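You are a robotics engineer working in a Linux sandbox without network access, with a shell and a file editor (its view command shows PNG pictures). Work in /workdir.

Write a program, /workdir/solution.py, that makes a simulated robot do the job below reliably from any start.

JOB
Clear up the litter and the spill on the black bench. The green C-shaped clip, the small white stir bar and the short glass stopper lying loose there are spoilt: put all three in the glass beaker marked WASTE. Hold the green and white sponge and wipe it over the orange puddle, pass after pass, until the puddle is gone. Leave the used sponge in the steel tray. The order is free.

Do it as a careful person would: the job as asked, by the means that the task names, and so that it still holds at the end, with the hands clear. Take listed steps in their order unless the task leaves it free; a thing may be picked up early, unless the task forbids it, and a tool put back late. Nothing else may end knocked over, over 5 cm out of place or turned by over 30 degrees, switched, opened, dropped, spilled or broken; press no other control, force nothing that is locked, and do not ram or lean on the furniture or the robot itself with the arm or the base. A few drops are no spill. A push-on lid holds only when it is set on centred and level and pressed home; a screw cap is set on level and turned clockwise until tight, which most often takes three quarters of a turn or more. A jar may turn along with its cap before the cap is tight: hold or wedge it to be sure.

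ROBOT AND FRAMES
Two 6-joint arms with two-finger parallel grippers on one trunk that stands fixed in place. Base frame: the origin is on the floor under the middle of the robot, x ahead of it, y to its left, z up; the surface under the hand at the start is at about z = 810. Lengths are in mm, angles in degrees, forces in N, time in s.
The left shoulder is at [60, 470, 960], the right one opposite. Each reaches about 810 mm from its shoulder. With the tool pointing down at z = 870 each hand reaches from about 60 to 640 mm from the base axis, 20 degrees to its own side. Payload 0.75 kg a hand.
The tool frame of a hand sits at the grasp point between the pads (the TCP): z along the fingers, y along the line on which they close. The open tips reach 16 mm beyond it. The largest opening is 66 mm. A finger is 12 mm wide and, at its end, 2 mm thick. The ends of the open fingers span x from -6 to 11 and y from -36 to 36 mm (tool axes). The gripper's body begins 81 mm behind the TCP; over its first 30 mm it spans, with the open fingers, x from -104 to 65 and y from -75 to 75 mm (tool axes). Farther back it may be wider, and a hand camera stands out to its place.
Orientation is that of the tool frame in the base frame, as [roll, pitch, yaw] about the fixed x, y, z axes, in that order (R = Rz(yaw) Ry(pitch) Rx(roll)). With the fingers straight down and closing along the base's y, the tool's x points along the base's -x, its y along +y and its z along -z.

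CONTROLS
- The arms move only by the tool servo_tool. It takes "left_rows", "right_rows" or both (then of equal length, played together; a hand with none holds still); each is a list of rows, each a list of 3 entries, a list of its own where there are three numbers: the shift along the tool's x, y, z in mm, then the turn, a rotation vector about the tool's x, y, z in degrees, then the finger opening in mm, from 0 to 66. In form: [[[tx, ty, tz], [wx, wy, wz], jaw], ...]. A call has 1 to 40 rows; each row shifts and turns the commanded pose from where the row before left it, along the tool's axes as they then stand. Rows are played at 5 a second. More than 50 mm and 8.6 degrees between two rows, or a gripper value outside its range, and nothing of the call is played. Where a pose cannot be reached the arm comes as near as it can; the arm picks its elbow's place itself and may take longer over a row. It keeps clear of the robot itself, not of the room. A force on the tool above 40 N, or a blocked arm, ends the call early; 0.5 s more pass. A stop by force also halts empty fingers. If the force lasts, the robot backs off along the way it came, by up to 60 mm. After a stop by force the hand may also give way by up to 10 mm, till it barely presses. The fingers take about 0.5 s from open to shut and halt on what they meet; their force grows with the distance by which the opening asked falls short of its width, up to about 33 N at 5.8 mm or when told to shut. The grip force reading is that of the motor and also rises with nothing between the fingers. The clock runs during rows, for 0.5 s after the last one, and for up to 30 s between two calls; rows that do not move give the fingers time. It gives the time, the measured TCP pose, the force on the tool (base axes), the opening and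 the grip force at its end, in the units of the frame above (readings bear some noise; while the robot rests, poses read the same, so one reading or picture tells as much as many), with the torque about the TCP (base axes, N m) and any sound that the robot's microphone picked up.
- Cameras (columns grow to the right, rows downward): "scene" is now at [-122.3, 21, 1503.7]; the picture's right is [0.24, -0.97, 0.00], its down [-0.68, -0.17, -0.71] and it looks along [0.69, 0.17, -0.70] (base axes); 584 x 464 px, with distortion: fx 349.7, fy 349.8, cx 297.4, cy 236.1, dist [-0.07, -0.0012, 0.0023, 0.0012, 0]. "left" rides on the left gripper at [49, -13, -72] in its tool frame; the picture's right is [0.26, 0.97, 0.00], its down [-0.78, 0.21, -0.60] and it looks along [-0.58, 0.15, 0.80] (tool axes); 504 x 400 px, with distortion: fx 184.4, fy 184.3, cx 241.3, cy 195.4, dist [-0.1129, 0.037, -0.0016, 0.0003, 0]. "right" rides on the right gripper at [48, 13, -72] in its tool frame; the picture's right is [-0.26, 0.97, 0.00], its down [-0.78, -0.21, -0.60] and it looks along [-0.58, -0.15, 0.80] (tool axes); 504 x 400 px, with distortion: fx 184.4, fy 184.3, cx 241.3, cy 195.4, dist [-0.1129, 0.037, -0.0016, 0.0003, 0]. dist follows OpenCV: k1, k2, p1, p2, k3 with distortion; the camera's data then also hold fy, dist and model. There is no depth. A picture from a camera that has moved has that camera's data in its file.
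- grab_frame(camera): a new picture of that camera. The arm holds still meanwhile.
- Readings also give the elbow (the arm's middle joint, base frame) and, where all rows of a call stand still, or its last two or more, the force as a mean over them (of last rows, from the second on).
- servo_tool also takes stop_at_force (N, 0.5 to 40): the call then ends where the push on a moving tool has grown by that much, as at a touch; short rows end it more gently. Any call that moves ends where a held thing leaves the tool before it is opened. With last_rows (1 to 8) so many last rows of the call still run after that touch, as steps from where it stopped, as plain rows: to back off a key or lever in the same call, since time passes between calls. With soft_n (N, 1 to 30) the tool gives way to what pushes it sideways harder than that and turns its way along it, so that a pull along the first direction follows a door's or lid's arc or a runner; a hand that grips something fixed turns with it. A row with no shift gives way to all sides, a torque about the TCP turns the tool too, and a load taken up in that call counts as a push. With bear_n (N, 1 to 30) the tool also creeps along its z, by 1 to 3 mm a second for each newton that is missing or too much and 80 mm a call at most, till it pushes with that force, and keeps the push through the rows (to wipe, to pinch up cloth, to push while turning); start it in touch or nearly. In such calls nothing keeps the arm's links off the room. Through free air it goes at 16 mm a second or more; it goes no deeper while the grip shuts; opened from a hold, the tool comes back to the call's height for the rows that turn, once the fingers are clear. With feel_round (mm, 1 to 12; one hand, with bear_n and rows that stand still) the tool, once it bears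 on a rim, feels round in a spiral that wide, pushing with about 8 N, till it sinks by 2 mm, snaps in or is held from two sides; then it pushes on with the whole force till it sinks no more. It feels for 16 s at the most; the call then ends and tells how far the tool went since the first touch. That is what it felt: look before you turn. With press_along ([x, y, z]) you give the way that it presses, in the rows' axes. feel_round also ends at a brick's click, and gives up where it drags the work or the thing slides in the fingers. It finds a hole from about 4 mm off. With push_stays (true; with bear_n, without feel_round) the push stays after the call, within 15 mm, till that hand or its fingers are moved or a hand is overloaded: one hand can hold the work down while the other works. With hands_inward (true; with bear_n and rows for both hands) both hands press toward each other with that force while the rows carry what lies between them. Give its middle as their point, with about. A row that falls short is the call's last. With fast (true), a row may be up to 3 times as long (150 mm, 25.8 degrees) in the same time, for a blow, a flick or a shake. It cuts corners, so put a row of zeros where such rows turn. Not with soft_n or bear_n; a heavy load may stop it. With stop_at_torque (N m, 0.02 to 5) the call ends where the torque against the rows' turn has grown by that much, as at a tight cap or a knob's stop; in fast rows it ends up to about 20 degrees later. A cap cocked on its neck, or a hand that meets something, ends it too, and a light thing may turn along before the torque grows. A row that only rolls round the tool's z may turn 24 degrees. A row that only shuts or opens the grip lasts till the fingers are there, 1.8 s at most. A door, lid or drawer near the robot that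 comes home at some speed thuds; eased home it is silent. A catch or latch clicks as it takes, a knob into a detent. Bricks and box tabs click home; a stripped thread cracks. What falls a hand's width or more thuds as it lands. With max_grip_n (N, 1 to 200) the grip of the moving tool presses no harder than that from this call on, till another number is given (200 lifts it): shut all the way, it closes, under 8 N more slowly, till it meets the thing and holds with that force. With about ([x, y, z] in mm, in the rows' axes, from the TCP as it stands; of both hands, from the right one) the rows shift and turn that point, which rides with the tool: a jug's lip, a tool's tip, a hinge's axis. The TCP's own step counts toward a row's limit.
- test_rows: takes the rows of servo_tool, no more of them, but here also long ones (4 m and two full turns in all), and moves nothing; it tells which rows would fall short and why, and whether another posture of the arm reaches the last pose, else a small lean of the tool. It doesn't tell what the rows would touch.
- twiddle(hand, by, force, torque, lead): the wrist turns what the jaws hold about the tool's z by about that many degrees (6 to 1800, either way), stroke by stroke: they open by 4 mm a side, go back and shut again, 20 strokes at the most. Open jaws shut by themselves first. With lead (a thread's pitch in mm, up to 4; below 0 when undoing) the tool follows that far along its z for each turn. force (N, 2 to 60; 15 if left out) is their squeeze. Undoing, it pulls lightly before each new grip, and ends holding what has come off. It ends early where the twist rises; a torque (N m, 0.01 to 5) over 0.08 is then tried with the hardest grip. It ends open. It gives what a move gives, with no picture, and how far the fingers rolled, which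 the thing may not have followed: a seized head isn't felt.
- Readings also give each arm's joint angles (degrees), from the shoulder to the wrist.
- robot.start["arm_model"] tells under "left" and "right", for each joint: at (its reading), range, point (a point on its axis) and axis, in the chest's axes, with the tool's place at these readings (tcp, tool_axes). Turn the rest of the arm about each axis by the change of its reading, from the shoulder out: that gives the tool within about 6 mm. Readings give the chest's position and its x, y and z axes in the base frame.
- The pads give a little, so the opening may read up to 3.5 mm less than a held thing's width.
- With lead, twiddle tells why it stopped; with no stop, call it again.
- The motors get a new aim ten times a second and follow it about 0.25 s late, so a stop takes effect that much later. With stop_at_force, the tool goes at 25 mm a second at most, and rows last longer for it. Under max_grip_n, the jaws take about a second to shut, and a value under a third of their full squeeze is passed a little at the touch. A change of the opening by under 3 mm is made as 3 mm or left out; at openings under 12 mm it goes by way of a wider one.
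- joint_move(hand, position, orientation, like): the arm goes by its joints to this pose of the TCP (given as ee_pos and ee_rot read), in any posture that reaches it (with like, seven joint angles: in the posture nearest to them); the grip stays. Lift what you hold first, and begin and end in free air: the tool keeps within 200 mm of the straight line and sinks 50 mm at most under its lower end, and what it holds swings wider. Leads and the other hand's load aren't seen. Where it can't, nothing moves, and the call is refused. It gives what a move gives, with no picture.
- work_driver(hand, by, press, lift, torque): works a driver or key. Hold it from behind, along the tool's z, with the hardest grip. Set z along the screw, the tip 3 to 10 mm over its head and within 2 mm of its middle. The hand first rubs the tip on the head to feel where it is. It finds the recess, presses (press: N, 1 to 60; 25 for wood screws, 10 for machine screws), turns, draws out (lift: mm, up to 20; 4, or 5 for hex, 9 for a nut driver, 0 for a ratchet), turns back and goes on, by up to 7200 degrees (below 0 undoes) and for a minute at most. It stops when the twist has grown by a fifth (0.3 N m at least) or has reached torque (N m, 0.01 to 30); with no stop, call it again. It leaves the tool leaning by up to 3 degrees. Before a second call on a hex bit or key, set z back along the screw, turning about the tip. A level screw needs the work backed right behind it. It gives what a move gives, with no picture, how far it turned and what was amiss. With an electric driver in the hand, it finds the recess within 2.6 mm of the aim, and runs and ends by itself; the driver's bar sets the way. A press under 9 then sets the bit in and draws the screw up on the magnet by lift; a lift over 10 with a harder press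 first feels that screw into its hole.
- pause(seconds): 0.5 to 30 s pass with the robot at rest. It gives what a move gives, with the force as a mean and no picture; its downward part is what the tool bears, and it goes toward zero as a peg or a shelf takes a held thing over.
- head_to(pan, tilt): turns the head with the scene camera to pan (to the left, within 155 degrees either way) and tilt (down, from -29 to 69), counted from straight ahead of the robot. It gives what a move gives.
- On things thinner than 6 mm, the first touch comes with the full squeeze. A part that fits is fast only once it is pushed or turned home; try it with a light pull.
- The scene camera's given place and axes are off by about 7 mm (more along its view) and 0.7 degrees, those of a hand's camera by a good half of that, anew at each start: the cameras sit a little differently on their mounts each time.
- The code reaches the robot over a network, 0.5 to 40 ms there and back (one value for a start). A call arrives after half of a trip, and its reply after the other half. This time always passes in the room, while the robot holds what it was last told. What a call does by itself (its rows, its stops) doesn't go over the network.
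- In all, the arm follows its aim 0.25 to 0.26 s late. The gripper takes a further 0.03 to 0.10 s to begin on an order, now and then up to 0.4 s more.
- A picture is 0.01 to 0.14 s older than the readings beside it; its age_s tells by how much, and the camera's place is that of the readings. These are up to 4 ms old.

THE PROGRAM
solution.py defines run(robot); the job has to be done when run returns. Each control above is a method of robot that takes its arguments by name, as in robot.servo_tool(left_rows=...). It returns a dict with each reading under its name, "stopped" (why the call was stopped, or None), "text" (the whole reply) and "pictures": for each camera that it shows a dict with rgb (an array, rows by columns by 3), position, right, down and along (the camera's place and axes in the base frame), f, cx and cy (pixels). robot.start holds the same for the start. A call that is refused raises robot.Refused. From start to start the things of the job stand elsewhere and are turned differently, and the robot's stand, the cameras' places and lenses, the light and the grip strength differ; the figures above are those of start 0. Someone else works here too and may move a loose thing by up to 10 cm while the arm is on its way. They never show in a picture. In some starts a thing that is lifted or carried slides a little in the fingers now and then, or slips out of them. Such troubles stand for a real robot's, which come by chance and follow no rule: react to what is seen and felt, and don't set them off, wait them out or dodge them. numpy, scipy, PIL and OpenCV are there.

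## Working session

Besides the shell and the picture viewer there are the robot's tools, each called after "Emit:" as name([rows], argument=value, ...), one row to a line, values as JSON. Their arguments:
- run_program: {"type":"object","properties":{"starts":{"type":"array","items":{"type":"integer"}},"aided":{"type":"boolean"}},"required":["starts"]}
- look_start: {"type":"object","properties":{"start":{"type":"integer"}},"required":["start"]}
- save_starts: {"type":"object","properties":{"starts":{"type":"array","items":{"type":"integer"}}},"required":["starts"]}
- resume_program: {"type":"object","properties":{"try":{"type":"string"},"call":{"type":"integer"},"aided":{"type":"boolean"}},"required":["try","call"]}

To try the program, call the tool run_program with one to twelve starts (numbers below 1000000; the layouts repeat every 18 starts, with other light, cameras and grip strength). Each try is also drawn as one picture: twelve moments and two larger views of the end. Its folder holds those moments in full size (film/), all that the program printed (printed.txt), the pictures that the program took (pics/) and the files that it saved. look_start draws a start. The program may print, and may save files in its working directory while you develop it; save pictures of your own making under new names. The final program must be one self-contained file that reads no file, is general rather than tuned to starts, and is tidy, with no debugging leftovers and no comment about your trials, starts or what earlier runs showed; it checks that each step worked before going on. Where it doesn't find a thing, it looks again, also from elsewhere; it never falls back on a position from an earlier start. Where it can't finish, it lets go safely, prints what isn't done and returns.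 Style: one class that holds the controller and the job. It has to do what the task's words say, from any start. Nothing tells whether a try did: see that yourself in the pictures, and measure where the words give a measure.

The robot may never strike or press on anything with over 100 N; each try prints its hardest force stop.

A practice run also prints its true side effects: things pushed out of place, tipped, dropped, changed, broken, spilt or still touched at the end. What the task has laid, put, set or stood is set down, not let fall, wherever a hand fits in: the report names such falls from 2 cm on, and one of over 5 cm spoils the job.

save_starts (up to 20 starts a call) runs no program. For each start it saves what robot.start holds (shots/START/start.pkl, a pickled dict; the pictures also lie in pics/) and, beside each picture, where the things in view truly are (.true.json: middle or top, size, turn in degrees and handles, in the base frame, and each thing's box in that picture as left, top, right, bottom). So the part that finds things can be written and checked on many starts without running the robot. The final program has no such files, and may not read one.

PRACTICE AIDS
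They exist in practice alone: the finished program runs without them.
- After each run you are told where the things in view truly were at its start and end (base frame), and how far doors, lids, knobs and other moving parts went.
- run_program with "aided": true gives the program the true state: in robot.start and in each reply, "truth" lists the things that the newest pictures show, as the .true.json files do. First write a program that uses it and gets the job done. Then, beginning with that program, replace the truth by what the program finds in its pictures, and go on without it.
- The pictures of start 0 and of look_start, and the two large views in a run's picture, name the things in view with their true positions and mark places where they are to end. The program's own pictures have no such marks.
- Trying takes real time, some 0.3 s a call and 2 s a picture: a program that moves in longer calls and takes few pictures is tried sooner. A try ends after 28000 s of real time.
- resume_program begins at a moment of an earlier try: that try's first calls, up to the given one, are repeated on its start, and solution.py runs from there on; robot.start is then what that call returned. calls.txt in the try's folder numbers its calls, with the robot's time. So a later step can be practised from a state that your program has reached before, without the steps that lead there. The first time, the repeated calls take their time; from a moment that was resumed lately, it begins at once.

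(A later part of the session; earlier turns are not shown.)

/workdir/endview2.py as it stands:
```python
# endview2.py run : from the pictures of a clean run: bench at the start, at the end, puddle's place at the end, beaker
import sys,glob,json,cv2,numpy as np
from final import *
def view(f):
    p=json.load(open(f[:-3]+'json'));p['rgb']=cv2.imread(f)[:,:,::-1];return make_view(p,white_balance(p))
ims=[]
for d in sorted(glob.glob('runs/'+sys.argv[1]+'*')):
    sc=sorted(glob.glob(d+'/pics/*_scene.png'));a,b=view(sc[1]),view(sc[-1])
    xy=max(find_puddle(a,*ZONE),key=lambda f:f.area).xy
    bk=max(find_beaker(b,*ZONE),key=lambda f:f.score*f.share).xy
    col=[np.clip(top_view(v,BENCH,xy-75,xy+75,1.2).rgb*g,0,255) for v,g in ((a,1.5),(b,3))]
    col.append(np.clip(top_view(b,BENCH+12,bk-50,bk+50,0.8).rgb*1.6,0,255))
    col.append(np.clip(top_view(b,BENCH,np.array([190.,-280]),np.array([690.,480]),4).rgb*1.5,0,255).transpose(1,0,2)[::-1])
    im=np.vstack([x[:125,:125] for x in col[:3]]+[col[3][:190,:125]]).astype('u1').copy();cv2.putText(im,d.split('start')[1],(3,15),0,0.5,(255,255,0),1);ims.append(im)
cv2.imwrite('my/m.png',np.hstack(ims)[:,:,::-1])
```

View /workdir/my/t2.png

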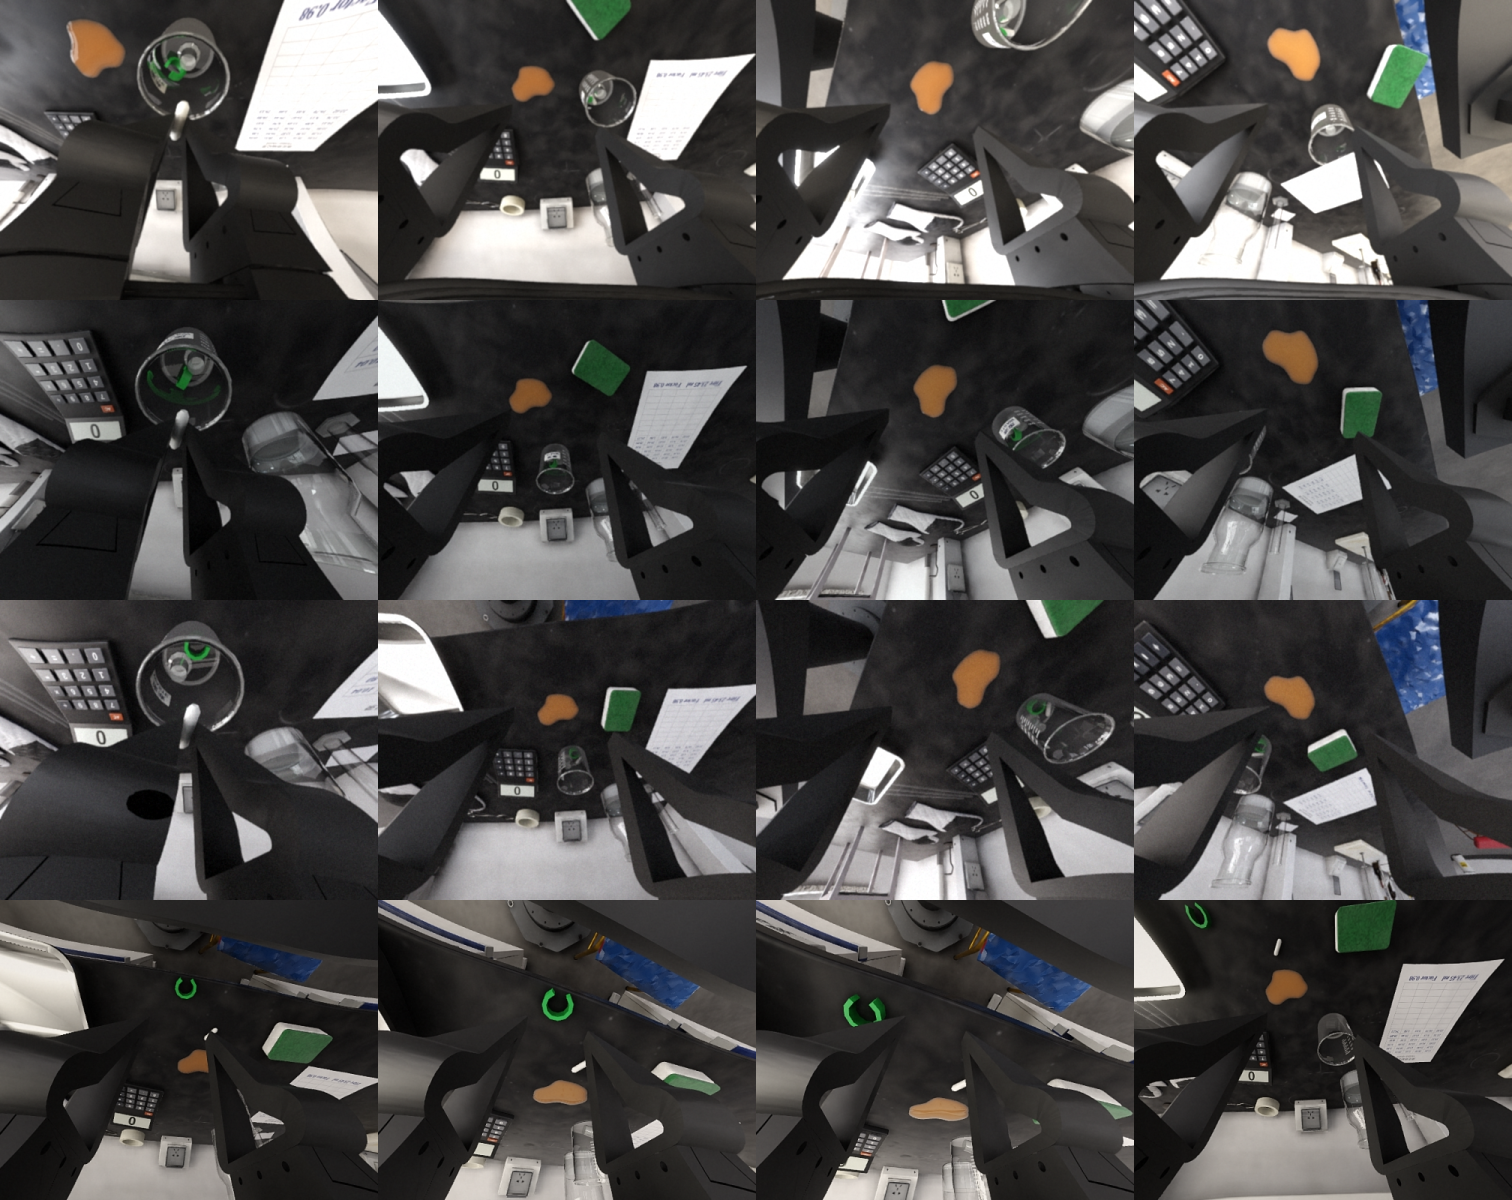

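Emit:
run_program(starts=[212,213,214,215,216,217,31418,52711,77777,140003,555555,987654])

```text
start 212: the program ran to its end; ended at 257 s after 206 calls; force stops 0; side effects: none; picture: runs/026_start212/film.png
truly, at the start (base frame, mm): joint clip middle [278.0, 258.0, 816.0], turned 111.0 degrees; waste beaker middle [480.0, 337.0, 863.0], turned 31.0 degrees; stir bar middle [273.0, 178.0, 814.0], turned -22.0 degrees; glass stopper middle [425.0, 69.0, 828.0], turned 150.0 degrees; sponge middle [341.0, 342.0, 826.0]; steel tray top [305.0, -100.0, 813.0], turned -90.0 degrees; drying frame middle [520.0, -672.0, 928.0], turned -90.0 degrees; record sheet middle [525.0, 575.0, 810.0], its own corners [[382.0, 688.0, 810.0], [371.0, 478.0, 810.0], [668.0, 462.0, 810.0], [679.0, 672.0, 810.0]], 100% lying open
truly, at the end (base frame, mm): joint clip middle [460.0, 344.0, 820.0], turned -22.0 degrees; waste beaker middle [480.0, 337.0, 863.0], turned 31.0 degrees; stir bar middle [499.0, 353.0, 818.0], turned -65.0 degrees; glass stopper middle [485.0, 334.0, 832.0], turned 176.0 degrees; sponge middle [319.0, -90.0, 830.0]; steel tray top [305.0, -100.0, 813.0], turned -90.0 degrees; calculator 0 key middle [521.0, 123.0, 826.0], slid to -0.0 (shut 0.0, open 2.0); calculator point key middle [517.0, 94.0, 826.0], slid to -0.0 (shut 0.0, open 2.0); calculator 1 key middle [545.0, 120.0, 828.0], slid to -0.0 (shut 0.0, open 2.0); calculator 2 key middle [540.0, 91.0, 828.0], slid to -0.0 (shut 0.0, open 2.0); calculator 4 key middle [568.0, 117.0, 830.0], slid to -0.0 (shut 0.0, open 2.0); calculator equals key middle [513.0, 65.0, 826.0], slid to -0.0 (shut 0.0, open 2.0); calculator 5 key middle [564.0, 88.0, 830.0], slid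 to -0.0 (shut 0.0, open 2.0); calculator 3 key middle [536.0, 62.0, 828.0], slid to -0.0 (shut 0.0, open 2.0); calculator 7 key middle [591.0, 114.0, 832.0], slid to -0.0 (shut 0.0, open 2.0); calculator plus key middle [509.0, 36.0, 826.0], slid to -0.0 (shut 0.0, open 2.0)
truly, parts that move: calculator 0 key slides from 0 (shut) to 2 (open) mm: -0 at the start, -0 to -0 on the way, -0 at the end; calculator 1 key slides from 0 (shut) to 2 (open) mm: -0 at the start, -0 to -0 on the way, -0 at the end; calculator point key slides from 0 (shut) to 2 (open) mm: -0 at the start, -0 to -0 on the way, -0 at the end; calculator 4 key slides from 0 (shut) to 2 (open) mm: -0 at the start, -0 to -0 on the way, -0 at the end; calculator 2 key slides from 0 (shut) to 2 (open) mm: -0 at the start, -0 to -0 on the way, -0 at the end; calculator 7 key slides from 0 (shut) to 2 (open) mm: -0 at the start, -0 to -0 on the way, -0 at the end; calculator equals key slides from 0 (shut) to 2 (open) mm: -0 at the start, -0 to -0 on the way, -0 at the end; calculator 5 key slides from 0 (shut) to 2 (open) mm: -0 at the start, -0 to -0 on the way, -0 at the end
All done.

start 213: the program ran to its end; ended at 261 s after 212 calls; force stops 0; side effects: none; picture: runs/026_start213/film.png
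truly, at the start (base frame, mm): joint clip middle [288.0, 101.0, 816.0], turned 158.0 degrees; waste beaker middle [591.0, 349.0, 863.0], turned 6.0 degrees; stir bar middle [377.0, 23.0, 814.0], turned -90.0 degrees; glass stopper middle [395.0, 81.0, 828.0], turned 37.0 degrees; sponge middle [293.0, 267.0, 826.0]; steel tray top [305.0, -150.0, 813.0], turned -90.0 degrees; drying frame middle [520.0, -722.0, 928.0], turned -90.0 degrees; calculator 0 key middle [521.0, 73.0, 826.0], slid to -0.0 (shut 0.0, open 2.0); calculator 1 key middle [545.0, 70.0, 828.0], slid to -0.0 (shut 0.0, open 2.0); calculator point key middle [517.0, 44.0, 826.0], slid to -0.0 (shut 0.0, open 2.0); calculator 2 key middle [540.0, 41.0, 828.0], slid to -0.0 (shut 0.0, open 2.0); calculator 4 key middle [568.0, 67.0, 830.0], slid to -0.0 (shut 0.0, open 2.0); calculator equals key middle [513.0, 15.0, 826.0], slid to -0.0 (shut 0.0, open 2.0); calculator 5 key middle [564.0, 38.0, 830.0], slid to -0.0 (shut 0.0, open 2.0); calculator 3 key middle [536.0, 12.0, 828.0], slid to -0.0 (shut 0.0, open 2.0); calculator 7 key middle [591.0, 64.0, 832.0], slid to -0.0 (shut 0.0, open 2.0)
truly, at the end (base frame, mm): joint clip middle [614.0, 340.0, 829.0], turned 155.0 degrees; waste beaker middle [596.0, 348.0, 863.0], turned 7.0 degrees; glass stopper middle [591.0, 349.0, 832.0], turned 128.0 degrees; sponge middle [306.0, -139.0, 830.0]; steel tray top [305.0, -149.0, 813.0], turned -90.0 degrees; calculator 0 key middle [521.0, 73.0, 826.0], slid to -0.0 (shut 0.0, open 2.0); calculator 1 key middle [545.0, 70.0, 828.0], slid to -0.0 (shut 0.0, open 2.0); calculator point key middle [517.0, 44.0, 826.0], slid to -0.0 (shut 0.0, open 2.0); calculator 4 key middle [568.0, 67.0,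 830.0], slid to -0.0 (shut 0.0, open 2.0); calculator 2 key middle [540.0, 41.0, 828.0], slid to -0.0 (shut 0.0, open 2.0); calculator equals key middle [513.0, 15.0, 826.0], slid to -0.0 (shut 0.0, open 2.0); calculator 5 key middle [564.0, 38.0, 830.0], slid to -0.0 (shut 0.0, open 2.0); calculator 7 key middle [591.0, 64.0, 832.0], slid to -0.0 (shut 0.0, open 2.0); calculator 3 key middle [536.0, 12.0, 828.0], slid to -0.0 (shut 0.0, open 2.0); calculator plus key middle [509.0, -14.0, 826.0], slid to -0.0 (shut 0.0, open 2.0); calculator 8 key middle [587.0, 35.0, 832.0], slid to -0.0 (shut 0.0, open 2.0)
truly, parts that move: calculator 0 key slides from 0 (shut) to 2 (open) mm: -0 at the start, -0 to -0 on the way, -0 at the end; calculator 1 key slides from 0 (shut) to 2 (open) mm: -0 at the start, -0 to -0 on the way, -0 at the end; calculator point key slides from 0 (shut) to 2 (open) mm: -0 at the start, -0 to -0 on the way, -0 at the end; calculator 2 key slides from 0 (shut) to 2 (open) mm: -0 at the start, -0 to -0 on the way, -0 at the end; calculator 4 key slides from 0 (shut) to 2 (open) mm: -0 at the start, -0 to -0 on the way, -0 at the end; calculator equals key slides from 0 (shut) to 2 (open) mm: -0 at the start, -0 to -0 on the way, -0 at the end; calculator 5 key slides from 0 (shut) to 2 (open) mm: -0 at the start, -0 to -0 on the way, -0 at the end; calculator 3 key slides from 0 (shut) to 2 (open) mm: -0 at the start, -0 to -0 on the way, -0 at the end
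All done.

start 214: the program ran to its end; ended at 256 s after 211 calls; force stops 0; side effects: none; picture: runs/026_start214/film.png
truly, at the start (base frame, mm): joint clip middle [324.0, 237.0, 816.0], turned -160.0 degrees; waste beaker middle [579.0, 238.0, 863.0], turned 1.0 degrees; stir bar middle [417.0, 29.0, 814.0], turned 134.0 degrees; glass stopper middle [322.0, 11.0, 828.0], turned 58.0 degrees; sponge middle [418.0, 298.0, 826.0]; steel tray top [305.0, -150.0, 813.0], turned -90.0 degrees; record sheet middle [525.0, 525.0, 810.0], its own corners [[382.0, 638.0, 810.0], [371.0, 428.0, 810.0], [668.0, 412.0, 810.0], [679.0, 622.0, 810.0]], 100% lying open; drying frame middle [520.0, -722.0, 928.0], turned -90.0 degrees; crystallising dish middle [765.0, 468.0, 1156.0], turned -153.0 degrees; wide-mouth bottle middle [740.0, 360.0, 917.0], turned -130.0 degrees; calculator 0 key middle [521.0, 73.0, 826.0], slid to -0.0 (shut 0.0, open 2.0); calculator 1 key middle [545.0, 70.0, 828.0], slid to -0.0 (shut 0.0, open 2.0); measuring cylinder middle [735.0, 482.0, 890.0], turned -130.0 degrees; calculator point key middle [517.0, 44.0, 826.0], slid to -0.0 (shut 0.0, open 2.0)
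truly, at the end (base frame, mm): joint clip middle [596.0, 213.0, 828.0], turned -150.0 degrees; waste beaker middle [581.0, 235.0, 863.0], turned 0.0 degrees; glass stopper middle [581.0, 242.0, 832.0], turned 110.0 degrees; sponge middle [305.0, -128.0, 830.0]; steel tray top [305.0, -150.0, 813.0], turned -90.0 degrees; calculator 0 key middle [521.0, 73.0, 826.0], slid to -0.0 (shut 0.0, open 2.0); calculator 1 key middle [545.0, 70.0, 828.0], slid to -0.0 (shut 0.0, open 2.0); calculator point key middle [517.0, 44.0, 826.0], slid to -0.0 (shut 0.0, open 2.0); calculator 4 key middle [568.0, 67.0, 830.0], slid to -0.0 (shut 0.0, open 2.0); calculator 2 key middle [540.0, 41.0, 828.0], slid to -0.0 (shut 0.0, open 2.0); calculator equals key middle [513.0, 15.0, 826.0], slid to -0.0 (shut 0.0, open 2.0); calculator 5 key middle [564.0, 38.0, 830.0], slid to -0.0 (shut 0.0, open 2.0); calculator 7 key middle [591.0, 64.0, 832.0], slid to -0.0 (shut 0.0, open 2.0); calculator 3 key middle [536.0, 12.0, 828.0], slid to -0.0 (shut 0.0, open 2.0); calculator plus key middle [509.0, -14.0, 826.0], slid to -0.0 (shut 0.0, open 2.0); calculator 8 key middle [587.0, 35.0, 832.0], slid to -0.0 (shut 0.0, open 2.0)
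truly, parts that move: calculator 0 key slides from 0 (shut) to 2 (open) mm: -0 at the start, -0 to -0 on the way, -0 at the end; calculator 1 key slides from 0 (shut) to 2 (open) mm: -0 at the start, -0 to -0 on the way, -0 at the end; calculator point key slides from 0 (shut) to 2 (open) mm: -0 at the start, -0 to -0 on the way, -0 at the end; calculator 4 key slides from 0 (shut) to 2 (open) mm: -0 at the start, -0 to -0 on the way, -0 at the end; calculator 2 key slides from 0 (shut) to 2 (open) mm: -0 at the start, -0 to -0 on the way, -0 at the end; calculator 7 key slides from 0 (shut) to 2 (open) mm: -0 at the start, -0 to -0 on the way, -0 at the end; calculator 5 key slides from 0 (shut) to 2 (open) mm: -0 at the start, -0 to -0 on the way, -0 at the end; calculator equals key slides from 0 (shut) to 2 (open) mm: -0 at the start, -0 to -0 on the way, -0 at the end
All done.

start 215: the program ran to its end; ended at 267 s after 212 calls; force stops 0; side effects: none; picture: runs/026_start215/film.png
truly, at the start (base frame, mm): joint clip middle [267.0, 120.0, 816.0], turned 157.0 degrees; waste beaker middle [485.0, 392.0, 863.0], turned -98.0 degrees; stir bar middle [426.0, 35.0, 814.0], turned -133.0 degrees; glass stopper middle [277.0, 52.0, 828.0], turned 98.0 degrees; sponge middle [288.0, 400.0, 826.0]; steel tray top [305.0, -100.0, 813.0], turned -90.0 degrees; drying frame middle [520.0, -672.0, 928.0], turned -90.0 degrees
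truly, at the end (base frame, mm): joint clip middle [506.0, 394.0, 820.0], turned 66.0 degrees; waste beaker middle [486.0, 392.0, 863.0], turned -97.0 degrees; stir bar middle [508.0, 392.0, 825.0], turned -67.0 degrees; glass stopper middle [472.0, 388.0, 832.0], turned 159.0 degrees; sponge middle [302.0, -86.0, 830.0]; steel tray top [305.0, -100.0, 813.0], turned -90.0 degrees; calculator 0 key middle [521.0, 123.0, 826.0], slid to -0.0 (shut 0.0, open 2.0); calculator point key middle [517.0, 94.0, 826.0], slid to -0.0 (shut 0.0, open 2.0); calculator 1 key middle [545.0, 120.0, 828.0], slid to -0.0 (shut 0.0, open 2.0); calculator 2 key middle [540.0, 91.0, 828.0], slid to -0.0 (shut 0.0, open 2.0); calculator 4 key middle [568.0, 117.0, 830.0], slid to -0.0 (shut 0.0, open 2.0); calculator equals key middle [513.0, 65.0, 826.0], slid to -0.0 (shut 0.0, open 2.0); calculator 5 key middle [564.0, 88.0, 830.0], slid to -0.0 (shut 0.0, open 2.0); calculator 3 key middle [536.0, 62.0, 828.0], slid to -0.0 (shut 0.0, open 2.0); calculator 7 key middle [591.0, 114.0, 832.0], slid to -0.0 (shut 0.0, open 2.0); calculator plus key middle [509.0, 36.0, 826.0], slid to -0.0 (shut 0.0, open 2.0)
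truly, parts that move: calculator 0 key slides from 0 (shut) to 2 (open) mm: -0 at the start, -0 to -0 on the way, -0 at the end; calculator 1 key slides from 0 (shut) to 2 (open) mm: -0 at the start, -0 to -0 on the way, -0 at the end; calculator point key slides from 0 (shut) to 2 (open) mm: -0 at the start, -0 to -0 on the way, -0 at the end; calculator 4 key slides from 0 (shut) to 2 (open) mm: -0 at the start, -0 to -0 on the way, -0 at the end; calculator 2 key slides from 0 (shut) to 2 (open) mm: -0 at the start, -0 to -0 on the way, -0 at the end; calculator 7 key slides from 0 (shut) to 2 (open) mm: -0 at the start, -0 to -0 on the way, -0 at the end; calculator equals key slides from 0 (shut) to 2 (open) mm: -0 at the start, -0 to -0 on the way, -0 at the end; calculator 5 key slides from 0 (shut) to 2 (open) mm: -0 at the start, -0 to -0 on the way, -0 at the end
All done.

start 216: the program ran to its end; ended at 262 s after 210 calls; force stops 0; side effects: none; picture: runs/026_start216/film.png
truly, at the start (base frame, mm): joint clip middle [276.0, 99.0, 816.0], turned -74.0 degrees; waste beaker middle [535.0, 263.0, 863.0], turned -123.0 degrees; stir bar middle [344.0, 61.0, 814.0], turned -145.0 degrees; glass stopper middle [391.0, 92.0, 828.0], turned 96.0 degrees; sponge middle [289.0, 338.0, 826.0]; steel tray top [305.0, -150.0, 813.0], turned -90.0 degrees; drying frame middle [520.0, -722.0, 928.0], turned -90.0 degrees; record sheet middle [525.0, 525.0, 810.0], its own corners [[382.0, 638.0, 810.0], [371.0, 428.0, 810.0], [668.0, 412.0, 810.0], [679.0, 622.0, 810.0]], 100% lying open; crystallising dish middle [765.0, 468.0, 1156.0], turned -153.0 degrees; calculator 0 key middle [521.0, 73.0, 826.0], slid to -0.0 (shut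 0.0, open 2.0); wide-mouth bottle middle [740.0, 360.0, 917.0], turned -130.0 degrees; calculator 1 key middle [545.0, 70.0, 828.0], slid to -0.0 (shut 0.0, open 2.0); calculator point key middle [517.0, 44.0, 826.0], slid to -0.0 (shut 0.0, open 2.0); calculator 4 key middle [568.0, 67.0, 830.0], slid to -0.0 (shut 0.0, open 2.0); calculator 2 key middle [540.0, 41.0, 828.0], slid to -0.0 (shut 0.0, open 2.0)
truly, at the end (base frame, mm): joint clip middle [549.0, 279.0, 830.0], turned -79.0 degrees; waste beaker middle [538.0, 261.0, 863.0], turned -123.0 degrees; stir bar middle [559.0, 256.0, 822.0], turned -36.0 degrees; glass stopper middle [531.0, 258.0, 832.0], turned 154.0 degrees; sponge middle [303.0, -128.0, 830.0]; steel tray top [305.0, -150.0, 813.0], turned -90.0 degrees; calculator 0 key middle [521.0, 73.0, 826.0], slid to -0.0 (shut 0.0, open 2.0); calculator 1 key middle [545.0, 70.0, 828.0], slid to -0.0 (shut 0.0, open 2.0); calculator point key middle [517.0, 44.0, 826.0], slid to -0.0 (shut 0.0, open 2.0); calculator 4 key middle [568.0, 67.0, 830.0], slid to -0.0 (shut 0.0, open 2.0); calculator 2 key middle [540.0, 41.0, 828.0], slid to -0.0 (shut 0.0, open 2.0); calculator equals key middle [513.0, 15.0, 826.0], slid to -0.0 (shut 0.0, open 2.0); calculator 5 key middle [564.0, 38.0, 830.0], slid to -0.0 (shut 0.0, open 2.0); calculator 7 key middle [591.0, 64.0, 832.0], slid to -0.0 (shut 0.0, open 2.0); calculator 3 key middle [536.0, 12.0, 828.0], slid to -0.0 (shut 0.0, open 2.0); calculator plus key middle [509.0, -14.0, 826.0], slid to -0.0 (shut 0.0, open 2.0)
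truly, parts that move: calculator 0 key slides from 0 (shut) to 2 (open) mm: -0 at the start, -0 to -0 on the way, -0 at the end; calculator 1 key slides from 0 (shut) to 2 (open) mm: -0 at the start, -0 to -0 on the way, -0 at the end; calculator point key slides from 0 (shut) to 2 (open) mm: -0 at the start, -0 to -0 on the way, -0 at the end; calculator 4 key slides from 0 (shut) to 2 (open) mm: -0 at the start, -0 to -0 on the way, -0 at the end; calculator 2 key slides from 0 (shut) to 2 (open) mm: -0 at the start, -0 to -0 on the way, -0 at the end; calculator 7 key slides from 0 (shut) to 2 (open) mm: -0 at the start, -0 to -0 on the way, -0 at the end; calculator equals key slides from 0 (shut) to 2 (open) mm: -0 at the start, -0 to -0 on the way, -0 at the end; calculator 5 key slides from 0 (shut) to 2 (open) mm: -0 at the start, -0 to -0 on the way, -0 at the end
All done.

start 217: the program ran to its end; ended at 254 s after 212 calls; force stops 0; side effects: none; picture: runs/026_start217/film.png
truly, at the start (base frame, mm): joint clip middle [323.0, 141.0, 816.0], turned -177.0 degrees; waste beaker middle [440.0, 337.0, 863.0], turned 144.0 degrees; stir bar middle [277.0, 87.0, 814.0], turned 111.0 degrees; glass stopper middle [428.0, 9.0, 828.0], turned -29.0 degrees; sponge middle [265.0, 291.0, 826.0]; steel tray top [305.0, -150.0, 813.0], turned -90.0 degrees; steel tray middle [305.0, -150.0, 831.0], turned -90.0 degrees; calculator plus key middle [509.0, -14.0, 826.0], slid to -0.0 (shut 0.0, open 2.0); calculator equals key middle [513.0, 15.0, 826.0], slid to -0.0 (shut 0.0, open 2.0); calculator point key middle [517.0, 44.0, 826.0], slid to -0.0 (shut 0.0, open 2.0); calculator minus key middle [532.0, -17.0, 828.0],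 slid to -0.0 (shut 0.0, open 2.0); calculator 3 key middle [536.0, 12.0, 828.0], slid to -0.0 (shut 0.0, open 2.0); calculator 0 key middle [521.0, 73.0, 826.0], slid to -0.0 (shut 0.0, open 2.0); calculator 2 key middle [540.0, 41.0, 828.0], slid to -0.0 (shut 0.0, open 2.0); calculator times key middle [555.0, -20.0, 830.0], slid to -0.0 (shut 0.0, open 2.0); glass rod middle [520.0, -125.0, 813.0], turned -156.0 degrees
truly, at the end (base frame, mm): joint clip middle [423.0, 351.0, 829.0], turned -38.0 degrees; waste beaker middle [440.0, 337.0, 863.0], turned 144.0 degrees; stir bar middle [454.0, 359.0, 818.0], turned 126.0 degrees; glass stopper middle [442.0, 334.0, 832.0], turned -3.0 degrees; sponge middle [303.0, -131.0, 830.0]; steel tray top [305.0, -149.0, 813.0], turned -90.0 degrees; calculator 0 key middle [521.0, 73.0, 826.0], slid to -0.0 (shut 0.0, open 2.0); calculator 1 key middle [545.0, 70.0, 828.0], slid to -0.0 (shut 0.0, open 2.0); calculator point key middle [517.0, 44.0, 826.0], slid to -0.0 (shut 0.0, open 2.0); calculator 4 key middle [568.0, 67.0, 830.0], slid to -0.0 (shut 0.0, open 2.0); calculator 2 key middle [540.0, 41.0, 828.0], slid to -0.0 (shut 0.0, open 2.0); calculator equals key middle [513.0, 15.0, 826.0], slid to -0.0 (shut 0.0, open 2.0); calculator 5 key middle [564.0, 38.0, 830.0], slid to -0.0 (shut 0.0, open 2.0); calculator 7 key middle [591.0, 63.0, 832.0], slid to -0.0 (shut 0.0, open 2.0); calculator 3 key middle [536.0, 12.0, 828.0], slid to -0.0 (shut 0.0, open 2.0); calculator plus key middle [509.0, -14.0, 826.0], slid to -0.0 (shut 0.0, open 2.0)
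truly, parts that move: calculator plus key slides from 0 (shut) to 2 (open) mm: -0 at the start, -0 to -0 on the way, -0 at the end; calculator equals key slides from 0 (shut) to 2 (open) mm: -0 at the start, -0 to -0 on the way, -0 at the end; calculator point key slides from 0 (shut) to 2 (open) mm: -0 at the start, -0 to -0 on the way, -0 at the end; calculator minus key slides from 0 (shut) to 2 (open) mm: -0 at the start, -0 to -0 on the way, -0 at the end; calculator 3 key slides from 0 (shut) to 2 (open) mm: -0 at the start, -0 to -0 on the way, -0 at the end; calculator 0 key slides from 0 (shut) to 2 (open) mm: -0 at the start, -0 to -0 on the way, -0 at the end; calculator 2 key slides from 0 (shut) to 2 (open) mm: -0 at the start, -0 to -0 on the way, -0 at the end; calculator times key slides from 0 (shut) to 2 (open) mm: -0 at the start, -0 to -0 on the way, -0 at the end
All done.

start 31418: the program ran to its end; ended at 264 s after 215 calls; force stops 0; side effects: none; picture: runs/026_start31418/film.png
truly, at the start (base frame, mm): joint clip middle [294.0, 90.0, 816.0], turned -147.0 degrees; waste beaker middle [573.0, 211.0, 863.0], turned -140.0 degrees; stir bar middle [324.0, 144.0, 814.0], turned -69.0 degrees; glass stopper middle [425.0, 72.0, 828.0], turned -33.0 degrees; sponge middle [361.0, 319.0, 826.0]; steel tray top [305.0, -150.0, 813.0], turned -90.0 degrees; steel tray middle [305.0, -150.0, 831.0], turned -90.0 degrees; calculator plus key middle [509.0, -14.0, 826.0], slid to -0.0 (shut 0.0, open 2.0); calculator equals key middle [513.0, 15.0, 826.0], slid to -0.0 (shut 0.0, open 2.0); calculator minus key middle [532.0, -17.0, 828.0], slid to -0.0 (shut 0.0, open 2.0); calculator point key middle [517.0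, 44.0, 826.0], slid to -0.0 (shut 0.0, open 2.0); calculator 3 key middle [536.0, 12.0, 828.0], slid to -0.0 (shut 0.0, open 2.0); calculator 0 key middle [521.0, 73.0, 826.0], slid to -0.0 (shut 0.0, open 2.0); glass rod middle [520.0, -125.0, 813.0], turned -156.0 degrees; glass rod middle [508.0, -155.0, 813.0], turned -153.0 degrees; calculator 2 key middle [540.0, 41.0, 828.0], slid to -0.0 (shut 0.0, open 2.0)
truly, at the end (base frame, mm): waste beaker middle [573.0, 211.0, 863.0], turned -140.0 degrees; sponge middle [303.0, -130.0, 830.0]; steel tray top [305.0, -150.0, 813.0], turned -90.0 degrees; calculator 0 key middle [521.0, 73.0, 826.0], slid to -0.0 (shut 0.0, open 2.0); calculator 1 key middle [545.0, 70.0, 828.0], slid to -0.0 (shut 0.0, open 2.0); calculator point key middle [517.0, 44.0, 826.0], slid to -0.0 (shut 0.0, open 2.0); calculator 4 key middle [568.0, 67.0, 830.0], slid to -0.0 (shut 0.0, open 2.0); calculator 2 key middle [540.0, 41.0, 828.0], slid to -0.0 (shut 0.0, open 2.0); calculator equals key middle [513.0, 15.0, 826.0], slid to -0.0 (shut 0.0, open 2.0); calculator 5 key middle [564.0, 38.0, 830.0], slid to -0.0 (shut 0.0, open 2.0); calculator 7 key middle [591.0, 63.0, 832.0], slid to -0.0 (shut 0.0, open 2.0); calculator 3 key middle [536.0, 12.0, 828.0], slid to -0.0 (shut 0.0, open 2.0); calculator plus key middle [509.0, -14.0, 826.0], slid to -0.0 (shut 0.0, open 2.0); calculator 8 key middle [587.0, 34.0, 832.0], slid to -0.0 (shut 0.0, open 2.0); calculator 6 key middle [560.0, 9.0, 830.0], slid to -0.0 (shut 0.0, open 2.0); calculator clear key middle [614.0, 60.0, 834.0], slid to -0.0 (shut 0.0, open 2.0)
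truly, parts that move: calculator plus key slides from 0 (shut) to 2 (open) mm: -0 at the start, -0 to -0 on the way, -0 at the end; calculator equals key slides from 0 (shut) to 2 (open) mm: -0 at the start, -0 to -0 on the way, -0 at the end; calculator minus key slides from 0 (shut) to 2 (open) mm: -0 at the start, -0 to -0 on the way, -0 at the end; calculator point key slides from 0 (shut) to 2 (open) mm: -0 at the start, -0 to -0 on the way, -0 at the end; calculator 3 key slides from 0 (shut) to 2 (open) mm: -0 at the start, -0 to -0 on the way, -0 at the end; calculator 0 key slides from 0 (shut) to 2 (open) mm: -0 at the start, -0 to -0 on the way, -0 at the end; calculator 2 key slides from 0 (shut) to 2 (open) mm: -0 at the start, -0 to -0 on the way, -0 at the end; calculator 1 key slides from 0 (shut) to 2 (open) mm: -0 at the start, -0 to -0 on the way, -0 at the end
All done.

start 52711: the program ran to its end; ended at 272 s after 227 calls; force stops 0; side effects: none; picture: runs/026_start52711/film.png
truly, at the start (base frame, mm): joint clip middle [253.0, 229.0, 816.0], turned 1.0 degrees; waste beaker middle [497.0, 290.0, 863.0], turned 85.0 degrees; stir bar middle [307.0, 174.0, 814.0], turned 3.0 degrees; glass stopper middle [308.0, 2.0, 828.0], turned 132.0 degrees; sponge middle [301.0, 345.0, 826.0]; steel tray top [305.0, -150.0, 813.0], turned -90.0 degrees; drying frame middle [520.0, -722.0, 928.0], turned -90.0 degrees
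truly, at the end (base frame, mm): joint clip middle [518.0, 294.0, 825.0], turned 6.0 degrees; waste beaker middle [499.0, 290.0, 863.0], turned 85.0 degrees; glass stopper middle [488.0, 287.0, 832.0], turned -99.0 degrees; sponge middle [303.0, -134.0, 830.0]; steel tray top [305.0, -150.0, 813.0], turned -90.0 degrees; calculator 0 key middle [521.0, 73.0, 826.0], slid to -0.0 (shut 0.0, open 2.0); calculator 1 key middle [545.0, 70.0, 828.0], slid to -0.0 (shut 0.0, open 2.0); calculator point key middle [517.0, 44.0, 826.0], slid to -0.0 (shut 0.0, open 2.0); calculator 4 key middle [568.0, 67.0, 830.0], slid to -0.0 (shut 0.0, open 2.0); calculator 2 key middle [540.0, 41.0, 828.0], slid to -0.0 (shut 0.0, open 2.0); calculator equals key middle [513.0, 15.0, 826.0], slid to -0.0 (shut 0.0, open 2.0); calculator 7 key middle [591.0, 64.0, 832.0], slid to -0.0 (shut 0.0, open 2.0); calculator 5 key middle [564.0, 38.0, 830.0], slid to -0.0 (shut 0.0, open 2.0); calculator 3 key middle [536.0, 12.0, 828.0], slid to -0.0 (shut 0.0, open 2.0); calculator 8 key middle [587.0, 35.0, 832.0], slid to -0.0 (shut 0.0, open 2.0); calculator plus key middle [509.0, -14.0, 826.0], slid to -0.0 (shut 0.0, open 2.0)
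truly, parts that move: calculator 0 key slides from 0 (shut) to 2 (open) mm: -0 at the start, -0 to -0 on the way, -0 at the end; calculator 1 key slides from 0 (shut) to 2 (open) mm: -0 at the start, -0 to -0 on the way, -0 at the end; calculator point key slides from 0 (shut) to 2 (open) mm: -0 at the start, -0 to -0 on the way, -0 at the end; calculator 4 key slides from 0 (shut) to 2 (open) mm: -0 at the start, -0 to -0 on the way, -0 at the end; calculator 2 key slides from 0 (shut) to 2 (open) mm: -0 at the start, -0 to -0 on the way, -0 at the end; calculator 7 key slides from 0 (shut) to 2 (open) mm: -0 at the start, -0 to -0 on the way, -0 at the end; calculator 5 key slides from 0 (shut) to 2 (open) mm: -0 at the start, -0 to -0 on the way, -0 at the end; calculator equals key slides from 0 (shut) to 2 (open) mm: -0 at the start, -0 to -0 on the way, -0 at the end
All done.

start 77777: the program ran to its end; ended at 277 s after 218 calls; force stops 0; side effects: none; picture: runs/026_start77777/film.png
truly, at the start (base frame, mm): joint clip middle [267.0, 120.0, 816.0], turned 157.0 degrees; waste beaker middle [485.0, 392.0, 863.0], turned -98.0 degrees; stir bar middle [426.0, 35.0, 814.0], turned -133.0 degrees; glass stopper middle [277.0, 52.0, 828.0], turned 98.0 degrees; sponge middle [288.0, 400.0, 826.0]; steel tray top [305.0, -100.0, 813.0], turned -90.0 degrees; drying frame middle [520.0, -672.0, 928.0], turned -90.0 degrees; calculator 0 key middle [521.0, 123.0, 826.0], slid to -0.0 (shut 0.0, open 2.0)
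truly, at the end (base frame, mm): joint clip middle [505.0, 409.0, 820.0], turned -143.0 degrees; waste beaker middle [489.0, 394.0, 863.0], turned -97.0 degrees; glass stopper middle [487.0, 382.0, 832.0], turned 167.0 degrees; sponge middle [301.0, -88.0, 830.0]; steel tray top [305.0, -100.0, 813.0], turned -90.0 degrees; calculator 0 key middle [521.0, 123.0, 826.0], slid to -0.0 (shut 0.0, open 2.0); calculator point key middle [517.0, 94.0, 826.0], slid to -0.0 (shut 0.0, open 2.0); calculator 1 key middle [545.0, 120.0, 828.0], slid to -0.0 (shut 0.0, open 2.0); calculator 2 key middle [540.0, 91.0, 828.0], slid to -0.0 (shut 0.0, open 2.0); calculator equals key middle [513.0, 65.0, 826.0], slid to -0.0 (shut 0.0, open 2.0); calculator 4 key middle [568.0, 117.0, 830.0], slid to -0.0 (shut 0.0, open 2.0); calculator 5 key middle [564.0, 88.0, 830.0], slid to -0.0 (shut 0.0, open 2.0); calculator 3 key middle [536.0, 62.0, 828.0], slid to -0.0 (shut 0.0, open 2.0); calculator 7 key middle [591.0, 114.0, 832.0], slid to -0.0 (shut 0.0, open 2.0); calculator plus key middle [509.0, 36.0, 826.0], slid to -0.0 (shut 0.0, open 2.0); calculator 6 key middle [560.0, 59.0, 830.0], slid to -0.0 (shut 0.0, open 2.0)
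truly, parts that move: calculator 0 key slides from 0 (shut) to 2 (open) mm: -0 at the start, -0 to -0 on the way, -0 at the end; calculator 1 key slides from 0 (shut) to 2 (open) mm: -0 at the start, -0 to -0 on the way, -0 at the end; calculator point key slides from 0 (shut) to 2 (open) mm: -0 at the start, -0 to -0 on the way, -0 at the end; calculator 4 key slides from 0 (shut) to 2 (open) mm: -0 at the start, -0 to -0 on the way, -0 at the end; calculator 2 key slides from 0 (shut) to 2 (open) mm: -0 at the start, -0 to -0 on the way, -0 at the end; calculator 7 key slides from 0 (shut) to 2 (open) mm: -0 at the start, -0 to -0 on the way, -0 at the end; calculator equals key slides from 0 (shut) to 2 (open) mm: -0 at the start, -0 to -0 on the way, -0 at the end; calculator 5 key slides from 0 (shut) to 2 (open) mm: -0 at the start, -0 to -0 on the way, -0 at the end
All done.

start 140003: the program ran to its end; ended at 305 s after 238 calls; force stops 0; side effects: none; picture: runs/026_start140003/film.png
truly, at the start (base frame, mm): joint clip middle [267.0, 120.0, 816.0], turned 157.0 degrees; waste beaker middle [485.0, 392.0, 863.0], turned -98.0 degrees; stir bar middle [426.0, 35.0, 814.0], turned -133.0 degrees; glass stopper middle [277.0, 52.0, 828.0], turned 98.0 degrees; sponge middle [288.0, 400.0, 826.0]; steel tray top [305.0, -100.0, 813.0], turned -90.0 degrees; drying frame middle [520.0, -672.0, 928.0], turned -90.0 degrees; calculator 0 key middle [521.0, 123.0, 826.0], slid to -0.0 (shut 0.0, open 2.0); calculator point key middle [517.0, 94.0, 826.0], slid to -0.0 (shut 0.0, open 2.0); calculator 1 key middle [545.0, 120.0, 828.0], slid to -0.0 (shut 0.0, open 2.0)
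truly, at the end (base frame, mm): joint clip middle [505.0, 381.0, 828.0], turned -179.0 degrees; waste beaker middle [488.0, 393.0, 863.0], turned -96.0 degrees; stir bar middle [493.0, 398.0, 818.0], turned 153.0 degrees; glass stopper middle [475.0, 384.0, 832.0], turned 166.0 degrees; sponge middle [304.0, -94.0, 830.0]; steel tray top [305.0, -100.0, 813.0], turned -90.0 degrees; record sheet middle [525.0, 575.0, 810.0], its own corners [[382.0, 688.0, 810.0], [371.0, 478.0, 810.0], [668.0, 462.0, 810.0], [679.0, 672.0, 810.0]], 100% lying open; wide-mouth bottle middle [740.0, 410.0, 917.0], turned -130.0 degrees; measuring cylinder middle [735.0, 532.0, 890.0], turned -130.0 degrees; calculator 0 key middle [521.0, 123.0, 826.0], slid to -0.0 (shut 0.0, open 2.0); calculator 1 key middle [545.0, 120.0, 828.0], slid to -0.0 (shut 0.0, open 2.0); drying frame middle [520.0, -672.0, 928.0], turned -90.0 degrees; crystallising dish middle [765.0, 518.0, 1156.0], turned -153.0 degrees; calculator 4 key middle [568.0, 117.0, 830.0], slid to -0.0 (shut 0.0, open 2.0); calculator 7 key middle [591.0, 114.0, 832.0], slid to -0.0 (shut 0.0, open 2.0); calculator point key middle [517.0, 94.0, 826.0], slid to -0.0 (shut 0.0, open 2.0)
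truly, parts that move: calculator 0 key slides from 0 (shut) to 2 (open) mm: -0 at the start, -0 to -0 on the way, -0 at the end; calculator point key slides from 0 (shut) to 2 (open) mm: -0 at the start, -0 to -0 on the way, -0 at the end; calculator 1 key slides from 0 (shut) to 2 (open) mm: -0 at the start, -0 to -0 on the way, -0 at the end; calculator 4 key slides from 0 (shut) to 2 (open) mm: -0 at the start, -0 to -0 on the way, -0 at the end; calculator 2 key slides from 0 (shut) to 2 (open) mm: -0 at the start, -0 to -0 on the way, -0 at the end; calculator 7 key slides from 0 (shut) to 2 (open) mm: -0 at the start, -0 to -0 on the way, -0 at the end; calculator equals key slides from 0 (shut) to 2 (open) mm: -0 at the start, -0 to -0 on the way, -0 at the end; calculator 5 key slides from 0 (shut) to 2 (open) mm: -0 at the start, -0 to -0 on the way, -0 at the end
All done.

start 555555: the program ran to its end; ended at 264 s after 208 calls; force stops 0; side effects: none; picture: runs/026_start555555/film.png
truly, at the start (base frame, mm): joint clip middle [405.0, 120.0, 816.0], turned -49.0 degrees; waste beaker middle [412.0, 356.0, 863.0], turned 179.0 degrees; stir bar middle [382.0, 48.0, 814.0], turned 78.0 degrees; glass stopper middle [266.0, 63.0, 828.0], turned 14.0 degrees; sponge middle [282.0, 221.0, 826.0]; steel tray top [305.0, -100.0, 813.0], turned -90.0 degrees; drying frame middle [520.0, -672.0, 928.0], turned -90.0 degrees; calculator 0 key middle [521.0, 123.0, 826.0], slid to -0.0 (shut 0.0, open 2.0); calculator point key middle [517.0, 94.0, 826.0], slid to -0.0 (shut 0.0, open 2.0); calculator 1 key middle [545.0, 120.0, 828.0], slid to -0.0 (shut 0.0, open 2.0)
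truly, at the end (base frame, mm): joint clip middle [395.0, 335.0, 828.0], turned -48.0 degrees; waste beaker middle [413.0, 355.0, 863.0], turned 179.0 degrees; stir bar middle [426.0, 337.0, 818.0], turned -174.0 degrees; glass stopper middle [418.0, 358.0, 832.0], turned 69.0 degrees; sponge middle [298.0, -85.0, 830.0]; steel tray top [305.0, -100.0, 813.0], turned -90.0 degrees; calculator 0 key middle [521.0, 123.0, 826.0], slid to -0.0 (shut 0.0, open 2.0); calculator point key middle [517.0, 94.0, 826.0], slid to -0.0 (shut 0.0, open 2.0); calculator 1 key middle [545.0, 120.0, 828.0], slid to -0.0 (shut 0.0, open 2.0); calculator 2 key middle [540.0, 91.0, 828.0], slid to -0.0 (shut 0.0, open 2.0); calculator 4 key middle [568.0, 117.0, 830.0], slid to -0.0 (shut 0.0, open 2.0); calculator equals key middle [513.0, 65.0, 826.0], slid to -0.0 (shut 0.0, open 2.0); calculator 5 key middle [564.0, 88.0, 830.0], slid to -0.0 (shut 0.0, open 2.0); calculator 3 key middle [536.0, 62.0, 828.0], slid to -0.0 (shut 0.0, open 2.0); calculator 7 key middle [591.0, 114.0, 832.0], slid to -0.0 (shut 0.0, open 2.0); calculator plus key middle [509.0, 36.0, 826.0], slid to -0.0 (shut 0.0, open 2.0)
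truly, parts that move: calculator 0 key slides from 0 (shut) to 2 (open) mm: -0 at the start, -0 to -0 on the way, -0 at the end; calculator point key slides from 0 (shut) to 2 (open) mm: -0 at the start, -0 to -0 on the way, -0 at the end; calculator 1 key slides from 0 (shut) to 2 (open) mm: -0 at the start, -0 to -0 on the way, -0 at the end; calculator 4 key slides from 0 (shut) to 2 (open) mm: -0 at the start, -0 to -0 on the way, -0 at the end; calculator 2 key slides from 0 (shut) to 2 (open) mm: -0 at the start, -0 to -0 on the way, -0 at the end; calculator 7 key slides from 0 (shut) to 2 (open) mm: -0 at the start, -0 to -0 on the way, -0 at the end; calculator equals key slides from 0 (shut) to 2 (open) mm: -0 at the start, -0 to -0 on the way, -0 at the end; calculator 5 key slides from 0 (shut) to 2 (open) mm: -0 at the start, -0 to -0 on the way, -0 at the end
All done.

start 987654: the program ran to its end; ended at 287 s after 232 calls; force stops 0; side effects: none; picture: runs/026_start987654/film.png
truly, at the start (base frame, mm): joint clip middle [252.0, 106.0, 816.0], turned -178.0 degrees; waste beaker middle [513.0, 273.0, 863.0], turned 147.0 degrees; stir bar middle [325.0, 166.0, 814.0], turned 150.0 degrees; glass stopper middle [275.0, 29.0, 828.0], turned 176.0 degrees; sponge middle [310.0, 327.0, 826.0]; steel tray top [305.0, -150.0, 813.0], turned -90.0 degrees; drying frame middle [520.0, -722.0, 928.0], turned -90.0 degrees
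truly, at the end (base frame, mm): joint clip middle [495.0, 272.0, 820.0], turned 160.0 degrees; waste beaker middle [515.0, 270.0, 863.0], turned 146.0 degrees; glass stopper middle [528.0, 269.0, 828.0], turned -155.0 degrees; sponge middle [323.0, -132.0, 830.0]; steel tray top [303.0, -147.0, 813.0], turned -90.0 degrees; calculator 0 key middle [521.0, 73.0, 826.0], slid to -0.0 (shut 0.0, open 2.0); calculator 1 key middle [545.0, 70.0, 828.0], slid to -0.0 (shut 0.0, open 2.0); calculator point key middle [517.0, 44.0, 826.0], slid to -0.0 (shut 0.0, open 2.0); calculator 4 key middle [568.0, 67.0, 830.0], slid to -0.0 (shut 0.0, open 2.0); calculator 2 key middle [540.0, 41.0, 828.0], slid to -0.0 (shut 0.0, open 2.0); calculator equals key middle [513.0, 15.0, 826.0], slid to -0.0 (shut 0.0, open 2.0); calculator 7 key middle [591.0, 64.0, 832.0], slid to -0.0 (shut 0.0, open 2.0); calculator 5 key middle [564.0, 38.0, 830.0], slid to -0.0 (shut 0.0, open 2.0); calculator 3 key middle [536.0, 12.0, 828.0], slid to -0.0 (shut 0.0, open 2.0); calculator 8 key middle [587.0, 35.0, 832.0], slid to -0.0 (shut 0.0, open 2.0); calculator clear key middle [614.0, 60.0, 834.0], slid to -0.0 (shut 0.0, open 2.0)
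truly, parts that move: calculator 0 key slides from 0 (shut) to 2 (open) mm: -0 at the start, -0 to -0 on the way, -0 at the end; calculator 1 key slides from 0 (shut) to 2 (open) mm: -0 at the start, -0 to -0 on the way, -0 at the end; calculator point key slides from 0 (shut) to 2 (open) mm: -0 at the start, -0 to -0 on the way, -0 at the end; calculator 4 key slides from 0 (shut) to 2 (open) mm: -0 at the start, -0 to -0 on the way, -0 at the end; calculator 2 key slides from 0 (shut) to 2 (open) mm: -0 at the start, -0 to -0 on the way, -0 at the end; calculator 7 key slides from 0 (shut) to 2 (open) mm: -0 at the start, -0 to -0 on the way, -0 at the end; calculator 5 key slides from 0 (shut) to 2 (open) mm: -0 at the start, -0 to -0 on the way, -0 at the end; calculator equals key slides from 0 (shut) to 2 (open) mm: -0 at the start, -0 to -0 on the way, -0 at the end
All done.
```

```bash
cd /workdir && python3 endview2.py 026; for d in runs/026_*; do echo -n "${d#*start}: "; ls $d/pics | grep png | sed 's/.*_//;s/.png//' | cut -c1 | tr -d '\n'; echo; done
```

```text
140003: lrsllslllllllllllllllllsllllllllsllllllllsssslsllll
212: lrsllsllllllllllllllllllslllllllsssslslll
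213: lrsllslllllllllllllllllllsllllllllsssslslll
214: lrsllsllllllllllllllllllslllllllsssslslll
215: lrsllslllllllllllllllllllslllllllsssslslll
216: lrsllsllllllllllllllllllslllllllsssslslll
217: lrsllsllllllllllllllllllslllllllsssslslll
31418: lrsllsllllllllllllllllllslllllllsssslslll
52711: lrsllsllllllllllllslllllllllllllslllllllsssslslll
555555: lrsllsllllllllllllllllllslllllllsssslslll
77777: lrsllsllllllllllllllllllllllllslllllllsssslslll
987654: lrsllsllllllllllslllllllllllllslllllllsssslslll
```

View /workdir/my/m.png

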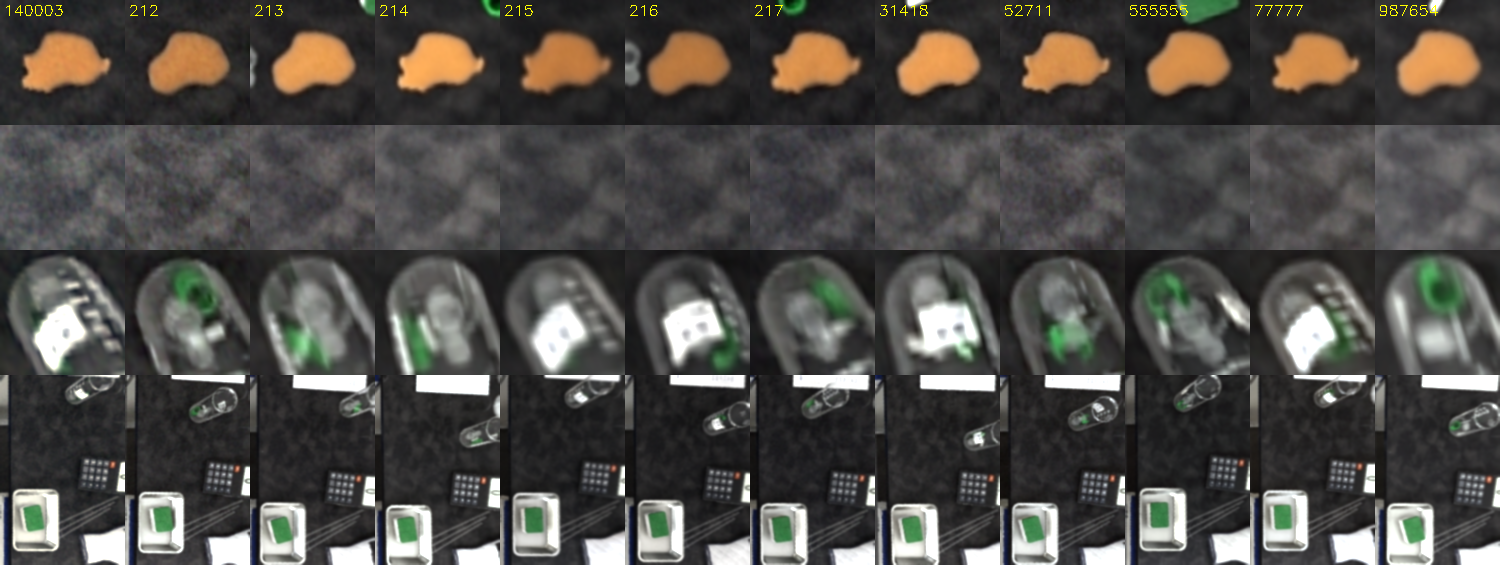

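```bash
cd /workdir && cat > /tmp/q3.py <<'EOF'
import sys,glob,json,cv2,numpy as np
rows=[]
for s,idx in ((140003,range(19,25)),(52711,range(14,20)),(987654,range(12,18)),(77777,range(20,26)),(77777,range(26,32))):
    fs=sorted(glob.glob('runs/026_start%d/pics/*.png'%s));r=[]
    for i in idx:
        im=cv2.resize(cv2.imread(fs[i]),(252,200),interpolation=cv2.INTER_AREA);im=np.clip(im*1.3,0,255).astype('u1')
        cv2.putText(im,'%d %s'%(s,fs[i].split('/')[-1][:3]),(3,195),0,0.5,(0,255,255),1);r.append(im)
    rows.append(np.hstack(r))
cv2.imwrite('my/t2.png',np.vstack(rows))
EOF
python3 /tmp/q3.py
```

```text
(no output)
```

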